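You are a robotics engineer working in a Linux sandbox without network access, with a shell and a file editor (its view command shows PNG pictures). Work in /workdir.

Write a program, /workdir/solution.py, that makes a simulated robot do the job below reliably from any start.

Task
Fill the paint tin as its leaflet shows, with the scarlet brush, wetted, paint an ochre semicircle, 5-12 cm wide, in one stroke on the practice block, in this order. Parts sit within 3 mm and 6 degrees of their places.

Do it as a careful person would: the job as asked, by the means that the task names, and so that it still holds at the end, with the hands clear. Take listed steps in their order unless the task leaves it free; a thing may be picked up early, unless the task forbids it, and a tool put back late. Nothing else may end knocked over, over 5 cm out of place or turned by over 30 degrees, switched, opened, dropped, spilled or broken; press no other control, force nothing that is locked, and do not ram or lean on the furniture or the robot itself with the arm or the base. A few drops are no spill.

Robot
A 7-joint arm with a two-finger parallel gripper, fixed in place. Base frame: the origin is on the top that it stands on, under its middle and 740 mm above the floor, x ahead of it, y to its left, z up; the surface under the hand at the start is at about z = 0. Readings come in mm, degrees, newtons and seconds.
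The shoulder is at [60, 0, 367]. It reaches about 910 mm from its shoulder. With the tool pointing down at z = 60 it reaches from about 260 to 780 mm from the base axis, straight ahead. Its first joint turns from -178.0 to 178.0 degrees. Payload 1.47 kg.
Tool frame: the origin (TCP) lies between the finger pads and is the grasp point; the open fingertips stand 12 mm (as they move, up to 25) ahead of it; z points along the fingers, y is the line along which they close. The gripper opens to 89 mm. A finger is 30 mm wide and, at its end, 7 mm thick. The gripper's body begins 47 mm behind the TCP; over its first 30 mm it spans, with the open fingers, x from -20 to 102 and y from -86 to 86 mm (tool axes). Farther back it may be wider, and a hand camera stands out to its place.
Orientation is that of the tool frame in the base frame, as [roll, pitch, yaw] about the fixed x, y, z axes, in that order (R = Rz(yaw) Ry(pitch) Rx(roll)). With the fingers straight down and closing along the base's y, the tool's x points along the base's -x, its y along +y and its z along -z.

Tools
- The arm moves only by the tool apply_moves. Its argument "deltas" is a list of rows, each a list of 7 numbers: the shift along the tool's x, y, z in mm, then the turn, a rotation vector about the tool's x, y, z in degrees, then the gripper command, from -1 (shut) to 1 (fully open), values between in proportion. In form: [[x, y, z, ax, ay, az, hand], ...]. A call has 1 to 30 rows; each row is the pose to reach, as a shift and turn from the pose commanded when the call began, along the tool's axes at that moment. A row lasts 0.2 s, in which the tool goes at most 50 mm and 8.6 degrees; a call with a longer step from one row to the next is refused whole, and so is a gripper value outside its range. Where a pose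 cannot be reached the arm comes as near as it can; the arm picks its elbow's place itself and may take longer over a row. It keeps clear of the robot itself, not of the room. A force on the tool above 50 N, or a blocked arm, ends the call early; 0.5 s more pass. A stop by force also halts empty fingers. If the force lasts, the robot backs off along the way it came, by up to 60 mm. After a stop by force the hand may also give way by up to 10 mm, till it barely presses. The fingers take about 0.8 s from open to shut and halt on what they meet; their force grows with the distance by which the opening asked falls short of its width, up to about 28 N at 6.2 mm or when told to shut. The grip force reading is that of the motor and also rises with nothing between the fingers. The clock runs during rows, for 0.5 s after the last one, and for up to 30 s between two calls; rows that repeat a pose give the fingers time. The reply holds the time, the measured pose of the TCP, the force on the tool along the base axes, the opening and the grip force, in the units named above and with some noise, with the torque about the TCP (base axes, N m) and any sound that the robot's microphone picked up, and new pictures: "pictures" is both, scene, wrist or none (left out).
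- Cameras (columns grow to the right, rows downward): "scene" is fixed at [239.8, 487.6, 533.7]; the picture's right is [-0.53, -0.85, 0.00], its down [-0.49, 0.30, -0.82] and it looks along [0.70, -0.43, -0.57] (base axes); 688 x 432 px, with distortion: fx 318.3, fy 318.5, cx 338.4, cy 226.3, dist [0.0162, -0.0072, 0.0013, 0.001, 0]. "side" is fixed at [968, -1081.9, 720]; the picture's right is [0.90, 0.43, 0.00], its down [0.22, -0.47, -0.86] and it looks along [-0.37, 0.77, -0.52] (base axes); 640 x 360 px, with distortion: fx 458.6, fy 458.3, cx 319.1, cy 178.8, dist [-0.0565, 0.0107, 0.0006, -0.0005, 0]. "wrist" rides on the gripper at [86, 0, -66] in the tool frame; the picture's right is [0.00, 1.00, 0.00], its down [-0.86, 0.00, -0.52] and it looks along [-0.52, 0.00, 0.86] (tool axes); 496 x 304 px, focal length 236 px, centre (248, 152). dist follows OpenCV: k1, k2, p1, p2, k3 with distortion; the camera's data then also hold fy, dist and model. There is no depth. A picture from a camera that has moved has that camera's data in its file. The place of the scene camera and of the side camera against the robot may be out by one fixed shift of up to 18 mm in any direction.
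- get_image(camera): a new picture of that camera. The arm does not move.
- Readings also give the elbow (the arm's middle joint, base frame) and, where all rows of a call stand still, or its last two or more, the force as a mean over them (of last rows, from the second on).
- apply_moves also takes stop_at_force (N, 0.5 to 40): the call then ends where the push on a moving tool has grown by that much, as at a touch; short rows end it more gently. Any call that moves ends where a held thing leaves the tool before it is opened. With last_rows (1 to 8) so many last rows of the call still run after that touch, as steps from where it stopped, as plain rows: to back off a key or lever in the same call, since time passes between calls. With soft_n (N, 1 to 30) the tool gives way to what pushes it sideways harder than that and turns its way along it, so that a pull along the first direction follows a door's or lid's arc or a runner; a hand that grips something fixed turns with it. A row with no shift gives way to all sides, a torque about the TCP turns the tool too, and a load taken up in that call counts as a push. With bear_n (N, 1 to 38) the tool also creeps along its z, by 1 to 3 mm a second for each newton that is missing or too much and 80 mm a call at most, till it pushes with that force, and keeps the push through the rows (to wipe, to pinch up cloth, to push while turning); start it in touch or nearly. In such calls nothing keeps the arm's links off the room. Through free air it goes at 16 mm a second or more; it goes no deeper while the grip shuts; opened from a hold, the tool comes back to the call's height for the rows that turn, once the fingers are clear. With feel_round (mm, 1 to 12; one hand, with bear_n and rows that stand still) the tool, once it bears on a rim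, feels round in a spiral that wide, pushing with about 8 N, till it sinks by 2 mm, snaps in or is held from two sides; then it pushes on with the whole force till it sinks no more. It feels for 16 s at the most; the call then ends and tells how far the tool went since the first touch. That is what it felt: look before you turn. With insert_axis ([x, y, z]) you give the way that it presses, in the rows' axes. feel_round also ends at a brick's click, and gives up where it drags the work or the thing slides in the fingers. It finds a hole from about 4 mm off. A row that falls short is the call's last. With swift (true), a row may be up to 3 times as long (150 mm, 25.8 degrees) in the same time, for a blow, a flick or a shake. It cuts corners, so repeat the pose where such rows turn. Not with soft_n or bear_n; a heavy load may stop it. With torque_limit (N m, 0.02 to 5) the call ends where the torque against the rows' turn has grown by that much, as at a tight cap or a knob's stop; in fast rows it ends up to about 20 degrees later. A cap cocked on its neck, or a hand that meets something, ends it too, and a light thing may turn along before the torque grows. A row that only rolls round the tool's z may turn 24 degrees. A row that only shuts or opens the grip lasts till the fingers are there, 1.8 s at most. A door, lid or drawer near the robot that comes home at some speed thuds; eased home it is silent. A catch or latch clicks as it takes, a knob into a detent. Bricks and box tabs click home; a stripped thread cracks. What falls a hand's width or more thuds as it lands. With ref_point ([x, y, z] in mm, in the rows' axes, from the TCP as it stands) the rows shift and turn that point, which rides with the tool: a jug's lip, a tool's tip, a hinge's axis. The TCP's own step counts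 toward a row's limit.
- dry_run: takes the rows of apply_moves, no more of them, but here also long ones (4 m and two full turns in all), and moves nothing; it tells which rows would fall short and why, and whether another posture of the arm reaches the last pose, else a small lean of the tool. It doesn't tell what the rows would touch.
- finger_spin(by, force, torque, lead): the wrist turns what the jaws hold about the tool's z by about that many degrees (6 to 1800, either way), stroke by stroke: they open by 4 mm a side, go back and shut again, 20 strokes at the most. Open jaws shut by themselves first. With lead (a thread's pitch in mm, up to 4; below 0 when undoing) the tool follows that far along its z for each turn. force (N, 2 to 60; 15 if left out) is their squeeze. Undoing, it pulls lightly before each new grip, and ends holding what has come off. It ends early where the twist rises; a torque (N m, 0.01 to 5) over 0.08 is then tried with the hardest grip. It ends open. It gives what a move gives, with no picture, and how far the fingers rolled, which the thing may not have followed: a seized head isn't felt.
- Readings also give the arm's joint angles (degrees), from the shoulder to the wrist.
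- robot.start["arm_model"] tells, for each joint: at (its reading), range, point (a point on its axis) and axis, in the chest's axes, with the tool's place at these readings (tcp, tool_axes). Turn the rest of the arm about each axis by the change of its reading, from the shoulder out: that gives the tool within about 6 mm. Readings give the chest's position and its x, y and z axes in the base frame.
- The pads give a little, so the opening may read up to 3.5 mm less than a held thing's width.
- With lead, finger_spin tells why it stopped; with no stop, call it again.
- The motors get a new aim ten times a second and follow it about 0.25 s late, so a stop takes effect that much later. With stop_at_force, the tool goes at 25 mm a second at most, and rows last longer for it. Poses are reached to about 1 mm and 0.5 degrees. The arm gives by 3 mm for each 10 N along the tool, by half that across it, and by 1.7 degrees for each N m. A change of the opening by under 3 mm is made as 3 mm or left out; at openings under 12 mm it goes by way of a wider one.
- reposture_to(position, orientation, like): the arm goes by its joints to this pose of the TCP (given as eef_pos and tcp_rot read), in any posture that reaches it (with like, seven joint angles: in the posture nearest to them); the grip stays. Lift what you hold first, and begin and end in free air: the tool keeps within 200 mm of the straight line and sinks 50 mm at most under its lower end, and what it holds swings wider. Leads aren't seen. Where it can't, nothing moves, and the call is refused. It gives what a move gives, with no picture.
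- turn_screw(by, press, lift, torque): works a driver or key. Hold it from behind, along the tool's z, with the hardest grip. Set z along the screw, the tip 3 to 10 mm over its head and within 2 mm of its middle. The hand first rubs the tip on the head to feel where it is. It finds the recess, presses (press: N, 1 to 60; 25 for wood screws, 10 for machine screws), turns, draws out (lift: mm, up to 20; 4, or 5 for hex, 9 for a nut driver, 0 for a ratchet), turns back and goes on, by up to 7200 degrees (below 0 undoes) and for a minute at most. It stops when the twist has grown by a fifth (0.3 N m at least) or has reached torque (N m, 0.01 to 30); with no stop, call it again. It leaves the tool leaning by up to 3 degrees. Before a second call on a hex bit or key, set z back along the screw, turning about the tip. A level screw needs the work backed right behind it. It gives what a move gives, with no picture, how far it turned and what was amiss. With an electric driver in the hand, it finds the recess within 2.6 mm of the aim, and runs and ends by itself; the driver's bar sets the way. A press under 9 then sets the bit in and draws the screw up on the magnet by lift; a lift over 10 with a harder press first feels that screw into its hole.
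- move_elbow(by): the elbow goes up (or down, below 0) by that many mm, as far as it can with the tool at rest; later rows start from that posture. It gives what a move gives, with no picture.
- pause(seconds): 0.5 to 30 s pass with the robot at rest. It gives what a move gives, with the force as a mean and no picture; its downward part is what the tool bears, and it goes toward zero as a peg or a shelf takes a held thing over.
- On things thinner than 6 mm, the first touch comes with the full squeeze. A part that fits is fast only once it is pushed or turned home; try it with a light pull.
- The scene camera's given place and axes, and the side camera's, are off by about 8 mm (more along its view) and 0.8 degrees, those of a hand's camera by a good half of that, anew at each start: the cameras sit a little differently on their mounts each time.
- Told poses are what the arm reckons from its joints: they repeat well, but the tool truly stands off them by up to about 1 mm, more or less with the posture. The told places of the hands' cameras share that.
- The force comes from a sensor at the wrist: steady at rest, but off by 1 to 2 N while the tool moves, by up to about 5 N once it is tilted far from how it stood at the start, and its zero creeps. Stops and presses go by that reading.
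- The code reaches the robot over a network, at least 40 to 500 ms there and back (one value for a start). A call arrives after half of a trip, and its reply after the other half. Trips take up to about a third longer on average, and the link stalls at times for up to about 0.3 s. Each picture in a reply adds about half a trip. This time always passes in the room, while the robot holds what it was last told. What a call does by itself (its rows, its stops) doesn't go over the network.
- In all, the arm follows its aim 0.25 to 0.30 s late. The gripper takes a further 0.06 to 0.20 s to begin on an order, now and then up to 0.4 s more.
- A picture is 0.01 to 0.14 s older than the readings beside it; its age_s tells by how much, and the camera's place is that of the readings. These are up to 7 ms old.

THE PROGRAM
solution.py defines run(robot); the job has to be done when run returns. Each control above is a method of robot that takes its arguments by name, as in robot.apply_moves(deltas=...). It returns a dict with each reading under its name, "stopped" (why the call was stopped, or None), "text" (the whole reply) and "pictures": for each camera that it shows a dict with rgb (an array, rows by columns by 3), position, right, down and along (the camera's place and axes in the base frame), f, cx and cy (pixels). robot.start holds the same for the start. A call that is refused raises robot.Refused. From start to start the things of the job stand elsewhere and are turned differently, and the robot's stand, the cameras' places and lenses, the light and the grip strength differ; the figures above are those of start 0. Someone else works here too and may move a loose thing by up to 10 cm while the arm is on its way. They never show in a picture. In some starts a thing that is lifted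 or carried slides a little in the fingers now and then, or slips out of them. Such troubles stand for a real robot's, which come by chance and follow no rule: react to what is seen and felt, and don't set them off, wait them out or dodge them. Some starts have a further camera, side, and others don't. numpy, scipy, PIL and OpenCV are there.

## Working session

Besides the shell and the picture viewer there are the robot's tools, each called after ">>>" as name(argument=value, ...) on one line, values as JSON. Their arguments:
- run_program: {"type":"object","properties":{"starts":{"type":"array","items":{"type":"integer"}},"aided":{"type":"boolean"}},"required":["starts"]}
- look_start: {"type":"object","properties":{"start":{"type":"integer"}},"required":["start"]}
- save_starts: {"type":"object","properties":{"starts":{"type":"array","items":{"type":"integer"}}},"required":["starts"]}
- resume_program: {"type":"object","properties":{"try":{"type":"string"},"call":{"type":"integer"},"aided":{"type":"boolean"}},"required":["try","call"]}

Start 0 reads:
time: 0.0
eef_pos: [460.8, -269.5, 261.1]
tcp_rot: [180.0, 0.0, 180.0]
wrist_force: [0.0, 0.0, 0.0]
ft_torque: [0.0, 0.0, 0.0]
finger_gap: 88.8
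grasp_force: 0.1
joint angles: [-51.0, 7.1, 17.6, 120.1, -2.7, 53.1, 148.1]
elbow: [125.9, -57.0, 652.0]
chest position: [0.0, -0.2, 366.9]
chest axes: [[1.0, 0.0, 0.0], [0.0, 1.0, 0.0], [0.0, 0.0, 1.0]]
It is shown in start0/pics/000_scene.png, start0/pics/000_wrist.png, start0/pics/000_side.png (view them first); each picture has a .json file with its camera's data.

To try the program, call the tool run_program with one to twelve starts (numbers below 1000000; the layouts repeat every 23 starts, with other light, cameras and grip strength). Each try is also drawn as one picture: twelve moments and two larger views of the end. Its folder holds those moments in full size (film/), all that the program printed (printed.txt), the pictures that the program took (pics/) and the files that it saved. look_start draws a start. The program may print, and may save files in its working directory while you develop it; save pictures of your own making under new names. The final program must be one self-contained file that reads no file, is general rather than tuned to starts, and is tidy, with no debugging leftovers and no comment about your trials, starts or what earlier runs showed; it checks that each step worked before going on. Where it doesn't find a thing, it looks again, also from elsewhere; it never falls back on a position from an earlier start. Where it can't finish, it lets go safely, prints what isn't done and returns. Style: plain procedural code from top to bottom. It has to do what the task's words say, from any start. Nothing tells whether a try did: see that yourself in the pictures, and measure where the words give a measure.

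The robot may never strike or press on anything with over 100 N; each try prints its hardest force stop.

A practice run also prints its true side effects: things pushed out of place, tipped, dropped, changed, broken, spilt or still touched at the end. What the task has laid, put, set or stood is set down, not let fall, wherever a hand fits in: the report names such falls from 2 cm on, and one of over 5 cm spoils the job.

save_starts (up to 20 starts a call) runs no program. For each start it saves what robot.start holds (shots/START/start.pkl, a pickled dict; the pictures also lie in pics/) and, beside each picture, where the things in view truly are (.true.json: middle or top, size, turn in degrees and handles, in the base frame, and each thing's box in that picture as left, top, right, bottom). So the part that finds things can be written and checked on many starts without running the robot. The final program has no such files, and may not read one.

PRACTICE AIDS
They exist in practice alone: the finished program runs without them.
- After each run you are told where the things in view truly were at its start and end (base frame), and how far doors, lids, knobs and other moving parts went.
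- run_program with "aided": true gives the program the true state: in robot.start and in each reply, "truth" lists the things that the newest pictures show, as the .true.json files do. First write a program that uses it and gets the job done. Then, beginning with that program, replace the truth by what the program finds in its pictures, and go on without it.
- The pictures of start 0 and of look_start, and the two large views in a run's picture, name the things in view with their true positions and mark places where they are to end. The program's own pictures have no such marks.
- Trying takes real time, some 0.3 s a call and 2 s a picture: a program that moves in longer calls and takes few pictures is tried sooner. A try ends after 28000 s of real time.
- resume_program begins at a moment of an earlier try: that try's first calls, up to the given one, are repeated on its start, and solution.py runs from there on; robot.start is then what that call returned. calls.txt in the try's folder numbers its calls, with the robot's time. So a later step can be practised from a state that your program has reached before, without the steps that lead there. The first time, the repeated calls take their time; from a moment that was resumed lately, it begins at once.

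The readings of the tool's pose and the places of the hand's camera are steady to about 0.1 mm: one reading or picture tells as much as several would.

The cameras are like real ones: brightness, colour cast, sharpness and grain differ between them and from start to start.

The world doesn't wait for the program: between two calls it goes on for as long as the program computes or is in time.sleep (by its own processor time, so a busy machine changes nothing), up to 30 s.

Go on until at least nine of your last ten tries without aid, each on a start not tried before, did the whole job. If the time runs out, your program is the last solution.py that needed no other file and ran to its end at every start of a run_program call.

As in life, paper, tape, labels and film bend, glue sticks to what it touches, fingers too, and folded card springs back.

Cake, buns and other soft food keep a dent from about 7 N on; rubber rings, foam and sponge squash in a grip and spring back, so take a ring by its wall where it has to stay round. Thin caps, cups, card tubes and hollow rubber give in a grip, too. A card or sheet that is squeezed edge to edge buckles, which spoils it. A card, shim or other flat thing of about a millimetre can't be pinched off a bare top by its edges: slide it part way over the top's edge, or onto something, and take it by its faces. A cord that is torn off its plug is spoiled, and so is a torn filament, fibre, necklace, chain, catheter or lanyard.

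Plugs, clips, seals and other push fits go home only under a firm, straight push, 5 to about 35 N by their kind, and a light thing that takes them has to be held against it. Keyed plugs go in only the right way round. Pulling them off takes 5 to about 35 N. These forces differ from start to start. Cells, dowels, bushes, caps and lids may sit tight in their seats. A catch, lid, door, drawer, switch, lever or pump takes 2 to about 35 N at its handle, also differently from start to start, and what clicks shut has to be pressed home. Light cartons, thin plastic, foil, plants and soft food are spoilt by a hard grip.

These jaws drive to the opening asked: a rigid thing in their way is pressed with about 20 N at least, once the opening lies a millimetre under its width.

```bash
cd /workdir; ls -laR . | head -50; cat start0/pics/*.json; nproc; free -g; python3 -c "import cv2, scipy, numpy; print(cv2.__version__, scipy.__version__, numpy.__version__)"; pip list 2>/dev/null
```

```text
.:
total 16
drwxr-xr-x  4 agent agent 4096 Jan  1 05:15 .
drwxr-xr-x 22 root  root  4096 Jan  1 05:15 ..
drwxr-xr-x  2 agent agent 4096 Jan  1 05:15 pics
drwxr-xr-x  3 agent agent 4096 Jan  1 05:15 start0

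./pics:
total 8
drwxr-xr-x 2 agent agent 4096 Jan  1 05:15 .
drwxr-xr-x 4 agent agent 4096 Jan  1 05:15 ..

./start0:
total 12
drwxr-xr-x 3 agent agent 4096 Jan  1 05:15 .
drwxr-xr-x 4 agent agent 4096 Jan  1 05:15 ..
drwxr-xr-x 2 agent agent 4096 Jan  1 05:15 pics

./start0/pics:
total 1048
drwxr-xr-x 2 agent agent   4096 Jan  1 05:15 .
drwxr-xr-x 3 agent agent   4096 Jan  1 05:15 ..
-rw-r--r-- 1 agent agent    273 Jan  1  1970 000_scene.json
-rw-r--r-- 1 agent agent 490412 Jan  1  1970 000_scene.png
-rw-r--r-- 1 agent agent    275 Jan  1  1970 000_side.json
-rw-r--r-- 1 agent agent 337638 Jan  1  1970 000_side.png
-rw-r--r-- 1 agent agent    194 Jan  1  1970 000_wrist.json
-rw-r--r-- 1 agent agent 217242 Jan  1  1970 000_wrist.png
{"position": [239.8, 487.6, 533.7], "right": [-0.5293, -0.8484, 0.0], "down": [-0.4865, 0.3035, -0.8193], "along": [0.6951, -0.4337, -0.5734], "f": 318.3, "cx": 338.4, "cy": 226.3, "fy": 318.5, "dist": [0.0162, -0.0072, 0.0013, 0.001, 0], "model": "radial", "age_s": 0.025}{"position": [968.0, -1081.9, 720.0], "right": [0.9027, 0.4303, 0.0], "down": [0.2218, -0.4654, -0.8568], "along": [-0.3687, 0.7735, -0.5156], "f": 458.6, "cx": 319.1, "cy": 178.8, "fy": 458.3, "dist": [-0.0565, 0.0107, 0.0006, -0.0005, 0], "model": "radial", "age_s": 0.043}{"position": [374.9, -268.6, 327.4], "right": [-0.0013, 1.0, -0.0006], "down": [0.8557, 0.0014, 0.5175], "along": [0.5175, 0.0001, -0.8557], "f": 235.6, "cx": 248.0, "cy": 152.0, "age_s": 0.038}2
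               total        used        free      shared  buff/cache   available
Mem:               3           0           3           0           0           3
Swap:              0           0           0
4.12.0 1.16.1 2.3.5
```

View /workdir/start0/pics/000_scene.png

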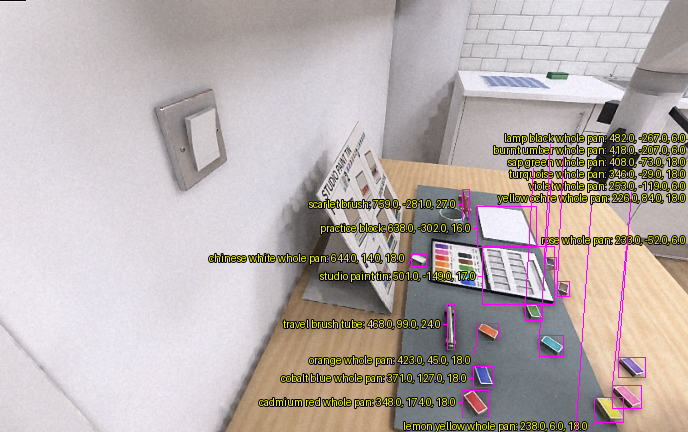

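View /workdir/start0/pics/000_wrist.png

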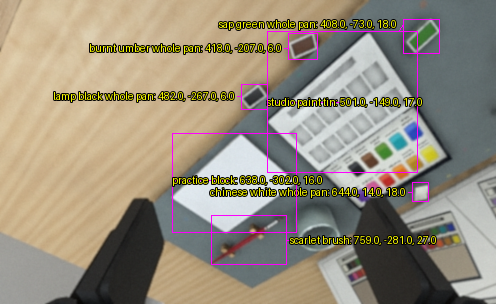

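View /workdir/start0/pics/000_side.png

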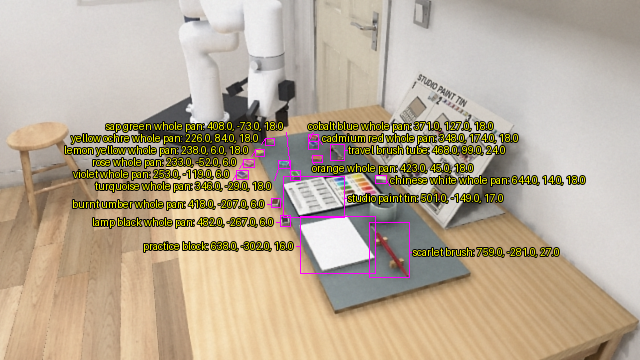

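>>> save_starts(starts=[0,1,2,3,4,5,6,7,8,9,10,11])

```text
shots/0: start.pkl, pics/000_scene.true.json, pics/000_wrist.true.json, pics/000_side.true.json
shots/1: start.pkl, pics/000_scene.true.json, pics/000_wrist.true.json, pics/000_side.true.json
shots/2: start.pkl, pics/000_scene.true.json, pics/000_wrist.true.json, pics/000_side.true.json
shots/3: start.pkl, pics/000_scene.true.json, pics/000_wrist.true.json, pics/000_side.true.json
shots/4: start.pkl, pics/000_scene.true.json, pics/000_wrist.true.json, pics/000_side.true.json
shots/5: start.pkl, pics/000_scene.true.json, pics/000_wrist.true.json, pics/000_side.true.json
shots/6: start.pkl, pics/000_scene.true.json, pics/000_wrist.true.json, pics/000_side.true.json
shots/7: start.pkl, pics/000_scene.true.json, pics/000_wrist.true.json, pics/000_side.true.json
shots/8: start.pkl, pics/000_scene.true.json, pics/000_wrist.true.json, pics/000_side.true.json
shots/9: start.pkl, pics/000_scene.true.json, pics/000_wrist.true.json, pics/000_side.true.json
shots/10: start.pkl, pics/000_scene.true.json, pics/000_wrist.true.json, pics/000_side.true.json
shots/11: start.pkl, pics/000_scene.true.json, pics/000_wrist.true.json, pics/000_side.true.json
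```

```bash
cd /workdir; ls -R shots/0; cat shots/0/pics/000_scene.true.json; echo; python3 -c "
import pickle
s=pickle.load(open('shots/0/start.pkl','rb'))
for k,v in s.items():
    if k=='pictures':
        for c,p in v.items(): print(c,{a:(b if a!='rgb' else b.shape) for a,b in p.items()})
    else: print(k,v)
"
```

```text
shots/0:
pics
start.pkl

shots/0/pics:
000_scene.json
000_scene.png
000_scene.true.json
000_side.json
000_side.png
000_side.true.json
000_wrist.json
000_wrist.png
000_wrist.true.json
{"time_s": 0.0, "things": [{"name": "studio paint tin", "centre": [501.0, -149.0, 17.0], "size": [160.0, 122.0, 9.0], "yaw": -45.0, "tilt": 0, "foot_top_z": [12.0, 21.0], "box": [482, 246, 554, 304]}, {"name": "lemon yellow whole pan", "centre": [238.0, 6.0, 18.0], "size": [19.0, 30.0, 11.0], "yaw": -120.0, "tilt": 0, "foot_top_z": [12.0, 23.0], "box": [594, 397, 623, 422]}, {"name": "yellow ochre whole pan", "centre": [226.0, 84.0, 18.0], "size": [19.0, 30.0, 11.0], "yaw": 141.0, "tilt": 0, "foot_top_z": [12.0, 23.0], "box": [575, 436, 607, 456]}, {"name": "orange whole pan", "centre": [423.0, 45.0, 18.0], "size": [19.0, 30.0, 11.0], "yaw": -73.0, "tilt": 0, "foot_top_z": [12.0, 23.0], "box": [477, 323, 498, 341]}, {"name": "cadmium red whole pan", "centre": [348.0, 174.0, 18.0], "size": [19.0, 30.0, 11.0], "yaw": 84.0, "tilt": 0, "foot_top_z": [12.0, 23.0], "box": [462, 390, 488, 417]}, {"name": "rose whole pan", "centre": [233.0, -52.0, 6.0], "size": [19.0, 30.0, 11.0], "yaw": 75.0, "tilt": 0, "foot_top_z": [0.0, 11.0], "box": [612, 385, 641, 408]}, {"name": "violet whole pan", "centre": [253.0, -119.0, 6.0], "size": [19.0, 30.0, 11.0], "yaw": -110.0, "tilt": 0, "foot_top_z": [0.0, 11.0], "box": [618, 357, 645, 377]}, {"name": "cobalt blue whole pan", "centre": [371.0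, 127.0, 18.0], "size": [19.0, 30.0, 11.0], "yaw": -123.0, "tilt": 0, "foot_top_z": [12.0, 23.0], "box": [473, 366, 493, 387]}, {"name": "turquoise whole pan", "centre": [346.0, -29.0, 18.0], "size": [19.0, 30.0, 11.0], "yaw": -84.0, "tilt": 0, "foot_top_z": [12.0, 23.0], "box": [539, 335, 563, 356]}, {"name": "sap green whole pan", "centre": [408.0, -73.0, 18.0], "size": [19.0, 30.0, 11.0], "yaw": -130.0, "tilt": 0, "foot_top_z": [12.0, 23.0], "box": [525, 304, 542, 320]}, {"name": "burnt umber whole pan", "centre": [418.0, -207.0, 6.0], "size": [19.0, 30.0, 11.0], "yaw": 23.0, "tilt": 0, "foot_top_z": [0.0, 11.0], "box": [557, 281, 569, 296]}, {"name": "lamp black whole pan", "centre": [482.0, -267.0, 6.0], "size": [19.0, 30.0, 11.0], "yaw": -143.0, "tilt": 0, "foot_top_z": [0.0, 11.0], "box": [544, 257, 556, 269]}, {"name": "chinese white whole pan", "centre": [644.0, 14.0, 18.0], "size": [19.0, 30.0, 11.0], "yaw": 107.0, "tilt": 0, "foot_top_z": [12.0, 23.0], "box": [411, 254, 426, 266]}, {"name": "travel brush tube", "centre": [468.0, 99.0, 24.0], "size": [100.0, 9.0, 9.0], "yaw": -45.0, "tilt": 9, "foot_top_z": [19.0, 30.0], "box": [447, 304, 454, 349]}, {"name": "scarlet brush", "centre": [759.0, -281.0, 27.0], "size": [10.0, 10.0, 200.0], "yaw": 135.0, "tilt": 91, "foot_top_z": [20.0, 34.0], "box": [462, 189, 469, 221]}, {"name": "practice block", "centre": [638.0, -302.0, 16.0], "size": [170.0, 125.0, 8.0], "yaw": -45.0, "tilt": 0, "foot_top_z": [12.0, 20.0], "box": [477, 206, 536, 247]}]}
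stopped None
text time: 0.0
eef_pos: [460.8, -269.5, 261.1]
tcp_rot: [180.0, 0.0, 180.0]
wrist_force: [0.0, 0.0, 0.0]
ft_torque: [0.0, 0.0, 0.0]
finger_gap: 88.8
grasp_force: 0.1
joint angles: [-51.0, 7.1, 17.6, 120.1, -2.7, 53.1, 148.1]
elbow: [125.9, -57.0, 652.0]
chest position: [0.0, -0.2, 366.9]
chest axes: [[1.0, 0.0, 0.0], [0.0, 1.0, 0.0], [0.0, 0.0, 1.0]]
time 0.0
eef_pos [460.8, -269.5, 261.1]
tcp_rot [180.0, 0.0, 180.0]
wrist_force [0.0, 0.0, 0.0]
ft_torque [0.0, 0.0, 0.0]
finger_gap 88.8
grasp_force 0.1
joint angles [-51.0, 7.1, 17.6, 120.1, -2.7, 53.1, 148.1]
elbow [125.9, -57.0, 652.0]
chest position [0.0, -0.2, 366.9]
chest axes [[1.0, 0.0, 0.0], [0.0, 1.0, 0.0], [0.0, 0.0, 1.0]]
scene {'position': array([239.8, 487.6, 533.7]), 'right': array([-0.5293, -0.8484,  0.    ]), 'down': array([-0.4865,  0.3035, -0.8193]), 'along': array([ 0.6951, -0.4337, -0.5734]), 'f': 318.3, 'cx': 338.4, 'cy': 226.3, 'fy': 318.5, 'dist': array([ 0.0162, -0.0072,  0.0013,  0.001 ,  0.    ]), 'model': 'radial', 'age_s': 0.025, 'rgb': (432, 688, 3)}
wrist {'position': array([ 374.9, -268.6,  327.4]), 'right': array([-1.3e-03,  1.0e+00, -6.0e-04]), 'down': array([0.8557, 0.0014, 0.5175]), 'along': array([ 5.175e-01,  1.000e-04, -8.557e-01]), 'f': 235.6, 'cx': 248.0, 'cy': 152.0, 'age_s': 0.038, 'rgb': (304, 496, 3)}
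side {'position': array([  968. , -1081.9,   720. ]), 'right': array([0.9027, 0.4303, 0.    ]), 'down': array([ 0.2218, -0.4654, -0.8568]), 'along': array([-0.3687,  0.7735, -0.5156]), 'f': 458.6, 'cx': 319.1, 'cy': 178.8, 'fy': 458.3, 'dist': array([-0.0565,  0.0107,  0.0006, -0.0005,  0.    ]), 'model': 'radial', 'age_s': 0.043, 'rgb': (360, 640, 3)}
arm_model {'at': [-51.0, 7.1, 17.6, 120.14, -2.72, 53.13, 148.12], 'range': [[-175.0, 175.0], [-116.0, 118.0], [-175.0, 175.0], [-3.0, 181.0], [-175.0, 175.0], [-95.0, 178.0], [-175.0, 175.0]], 'point': [[60.0, 0.0, 0.0], [60.0, 0.0, 0.0], [82.8, -28.1, 290.8], [126.4, -56.7, 284.6], [396.4, -229.2, 141.0], [396.4, -229.2, 141.0], [460.9, -269.4, 44.0]], 'axis': [[0.0, 0.0, 1.0], [0.7771, 0.6294, 0.0], [0.0778, -0.096, 0.9923], [0.5519, 0.8331, 0.0374], [0.6789, -0.4229, -0.6002], [0.5283, 0.8491, -0.0006], [-0.0006, -0.0004, -1.0]], 'slides': [False, False, False, False, False, False, False], 'tcp': [460.8, -269.5, -105.8], 'tool_axes': [[-1.0, 0.0002, 0.0006], [0.0002, 1.0, -0.0004], [-0.0006, -0.0004, -1.0]]}
```

>>> save_starts(starts=[12,13,14,15,16,17,18,19,20,21,22])

```text
shots/12: start.pkl, pics/000_scene.true.json, pics/000_wrist.true.json, pics/000_side.true.json
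shots/13: start.pkl, pics/000_scene.true.json, pics/000_wrist.true.json, pics/000_side.true.json
shots/14: start.pkl, pics/000_scene.true.json, pics/000_wrist.true.json, pics/000_side.true.json
shots/15: start.pkl, pics/000_scene.true.json, pics/000_wrist.true.json, pics/000_side.true.json
shots/16: start.pkl, pics/000_scene.true.json, pics/000_wrist.true.json, pics/000_side.true.json
shots/17: start.pkl, pics/000_scene.true.json, pics/000_wrist.true.json, pics/000_side.true.json
shots/18: start.pkl, pics/000_scene.true.json, pics/000_wrist.true.json, pics/000_side.true.json
shots/19: start.pkl, pics/000_scene.true.json, pics/000_wrist.true.json, pics/000_side.true.json
shots/20: start.pkl, pics/000_scene.true.json, pics/000_wrist.true.json, pics/000_side.true.json
shots/21: start.pkl, pics/000_scene.true.json, pics/000_wrist.true.json, pics/000_side.true.json
shots/22: start.pkl, pics/000_scene.true.json, pics/000_wrist.true.json, pics/000_side.true.json
```

```bash
cd /workdir; mkdir -p dev v; cat > dev/mont.py <<'E'
import pickle,cv2,numpy as np,sys
def load(i): return pickle.load(open(f'/workdir/shots/{i}/start.pkl','rb'))
if __name__=='__main__':
    for name,rng in (('a',range(0,6)),('b',range(6,12)),('c',range(12,18)),('d',range(18,23))):
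        ims=[]
        for i in rng:
            s=load(i); im=s['pictures']['scene']['rgb'][:,:,::-1].copy()
            im=cv2.resize(im,(688,432))
            cv2.putText(im,str(i),(5,25),0,0.8,(0,0,255),2); ims.append(im)
        while len(ims)<6: ims.append(np.zeros_like(ims[0]))
        cv2.imwrite(f'v/scene_{name}.png',np.vstack([np.hstack(ims[k:k+2]) for k in (0,2,4)]))
    for i in range(23):
        s=load(i)
        print(i,s['eef_pos'],s['tcp_rot'],{c:(p['rgb'].shape[:2],round(p['f']),np.round(p['position']).tolist(), 'dist' in p) for c,p in s['pictures'].items()})
E
python3 dev/mont.py
```

```text
0 [460.8, -269.5, 261.1] [180.0, 0.0, 180.0] {'scene': ((432, 688), 318, [240.0, 488.0, 534.0], True), 'wrist': ((304, 496), 236, [375.0, -269.0, 327.0], False), 'side': ((360, 640), 459, [968.0, -1082.0, 720.0], True)}
1 [460.0, -51.9, 347.6] [180.0, 0.0, -179.9] {'scene': ((432, 688), 328, [225.0, -628.0, 693.0], True), 'wrist': ((304, 496), 236, [374.0, -52.0, 414.0], False), 'side': ((360, 640), 459, [1127.0, -104.0, 1159.0], True)}
2 [283.5, 278.6, 261.6] [180.0, -0.1, 179.9] {'scene': ((432, 688), 290, [226.0, -480.0, 530.0], True), 'wrist': ((304, 496), 236, [196.0, 279.0, 328.0], False), 'side': ((360, 640), 458, [1094.0, -138.0, 595.0], True)}
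3 [456.6, 74.1, 303.7] [-180.0, 0.0, -180.0] {'scene': ((432, 688), 248, [62.0, 637.0, 528.0], True), 'wrist': ((304, 496), 236, [370.0, 75.0, 370.0], False), 'side': ((360, 640), 347, [-64.0, 982.0, 688.0], True)}
4 [119.7, 442.8, 327.4] [-180.0, 0.0, 180.0] {'scene': ((432, 688), 296, [225.0, -626.0, 536.0], True), 'wrist': ((304, 496), 236, [34.0, 443.0, 393.0], False), 'side': ((360, 640), 315, [65.0, 947.0, 806.0], True)}
5 [176.9, 482.3, 286.6] [-180.0, 0.0, -180.0] {'scene': ((432, 688), 338, [393.0, -474.0, 540.0], True), 'wrist': ((304, 496), 236, [91.0, 483.0, 353.0], False), 'side': ((360, 640), 459, [-137.0, 1210.0, 966.0], True)}
6 [451.3, 155.2, 342.6] [-179.9, 0.0, 180.0] {'scene': ((432, 688), 314, [392.0, 638.0, 686.0], True), 'wrist': ((304, 496), 236, [366.0, 155.0, 409.0], False), 'side': ((360, 640), 459, [847.0, 1282.0, 1121.0], True)}
7 [531.5, 53.9, 247.7] [180.0, 0.1, -180.0] {'scene': ((432, 688), 320, [400.0, -622.0, 543.0], True), 'wrist': ((304, 496), 236, [445.0, 53.0, 314.0], False), 'side': ((360, 640), 459, [1422.0, -62.0, 870.0], True)}
8 [418.9, 331.3, 320.1] [180.0, 0.0, -179.9] {'scene': ((432, 688), 372, [69.0, -486.0, 534.0], True), 'wrist': ((304, 496), 236, [333.0, 330.0, 386.0], False), 'side': ((360, 640), 351, [802.0, 764.0, 596.0], True)}
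9 [116.7, 372.7, 261.2] [-180.0, 0.0, -180.0] {'scene': ((432, 688), 283, [405.0, -474.0, 541.0], True), 'wrist': ((304, 496), 236, [31.0, 372.0, 327.0], False), 'side': ((360, 640), 323, [59.0, 897.0, 752.0], True)}
10 [302.1, 247.0, 279.2] [-180.0, 0.0, 179.9] {'scene': ((432, 688), 312, [73.0, 635.0, 541.0], True), 'wrist': ((304, 496), 236, [216.0, 247.0, 345.0], False), 'side': ((360, 640), 382, [818.0, 876.0, 591.0], True)}
11 [454.1, -89.8, 346.1] [180.0, 0.0, -180.0] {'scene': ((432, 688), 310, [70.0, 636.0, 536.0], True), 'wrist': ((304, 496), 236, [368.0, -90.0, 412.0], False), 'side': ((360, 640), 346, [483.0, 774.0, 800.0], True)}
12 [369.2, -281.7, 288.7] [-180.0, 0.0, -180.0] {'scene': ((432, 688), 348, [223.0, 477.0, 533.0], True), 'wrist': ((304, 496), 236, [283.0, -282.0, 355.0], False), 'side': ((360, 640), 459, [723.0, -959.0, 608.0], True)}
13 [438.4, 138.1, 325.6] [-180.0, 0.0, -180.0] {'scene': ((432, 688), 248, [70.0, 503.0, 530.0], True), 'wrist': ((304, 496), 236, [352.0, 139.0, 392.0], False), 'side': ((360, 640), 316, [-119.0, 815.0, 847.0], True)}
14 [-105.8, 472.0, 341.1] [179.9, 0.0, -180.0] {'scene': ((432, 688), 284, [46.0, 642.0, 683.0], True), 'wrist': ((304, 496), 236, [-193.0, 472.0, 407.0], False), 'side': ((360, 640), 372, [-199.0, 1040.0, 629.0], True)}
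15 [335.9, 241.0, 250.0] [180.0, 0.0, -180.0] {'scene': ((432, 688), 303, [61.0, 640.0, 686.0], True), 'wrist': ((304, 496), 236, [250.0, 242.0, 316.0], False), 'side': ((360, 640), 403, [-235.0, 963.0, 594.0], True)}
16 [488.7, 215.1, 262.7] [180.0, 0.0, 180.0] {'scene': ((432, 688), 284, [235.0, -485.0, 531.0], True), 'wrist': ((304, 496), 236, [402.0, 216.0, 329.0], False), 'side': ((360, 640), 383, [6.0, 1047.0, 579.0], True)}
17 [486.2, -46.1, 350.1] [180.0, 0.1, 179.9] {'scene': ((432, 688), 295, [49.0, 476.0, 534.0], True), 'wrist': ((304, 496), 236, [400.0, -46.0, 416.0], False), 'side': ((360, 640), 431, [762.0, -892.0, 647.0], True)}
18 [222.1, 463.2, 336.4] [179.9, 0.1, 180.0] {'scene': ((432, 688), 276, [403.0, -475.0, 697.0], True), 'wrist': ((304, 496), 236, [136.0, 463.0, 402.0], False), 'side': ((360, 640), 459, [1241.0, -542.0, 800.0], True)}
19 [-77.7, 473.0, 260.4] [180.0, 0.0, -179.9] {'scene': ((432, 688), 251, [50.0, 492.0, 523.0], True), 'wrist': ((304, 496), 236, [-165.0, 472.0, 326.0], False), 'side': ((360, 640), 391, [-253.0, 828.0, 673.0], True)}
20 [477.8, 238.5, 260.3] [-180.0, 0.0, 179.9] {'scene': ((432, 688), 318, [62.0, -481.0, 693.0], True), 'wrist': ((304, 496), 236, [391.0, 238.0, 327.0], False), 'side': ((360, 640), 459, [574.0, 1042.0, 1053.0], True)}
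21 [422.8, 326.3, 341.5] [180.0, 0.0, 180.0] {'scene': ((432, 688), 283, [228.0, 641.0, 684.0], True), 'wrist': ((304, 496), 236, [336.0, 326.0, 408.0], False), 'side': ((360, 640), 350, [-184.0, 884.0, 666.0], True)}
22 [240.5, 407.7, 308.9] [-180.0, 0.0, 180.0] {'scene': ((432, 688), 285, [238.0, -633.0, 535.0], True), 'wrist': ((304, 496), 236, [155.0, 408.0, 375.0], False), 'side': ((360, 640), 459, [1269.0, -91.0, 1003.0], True)}
```

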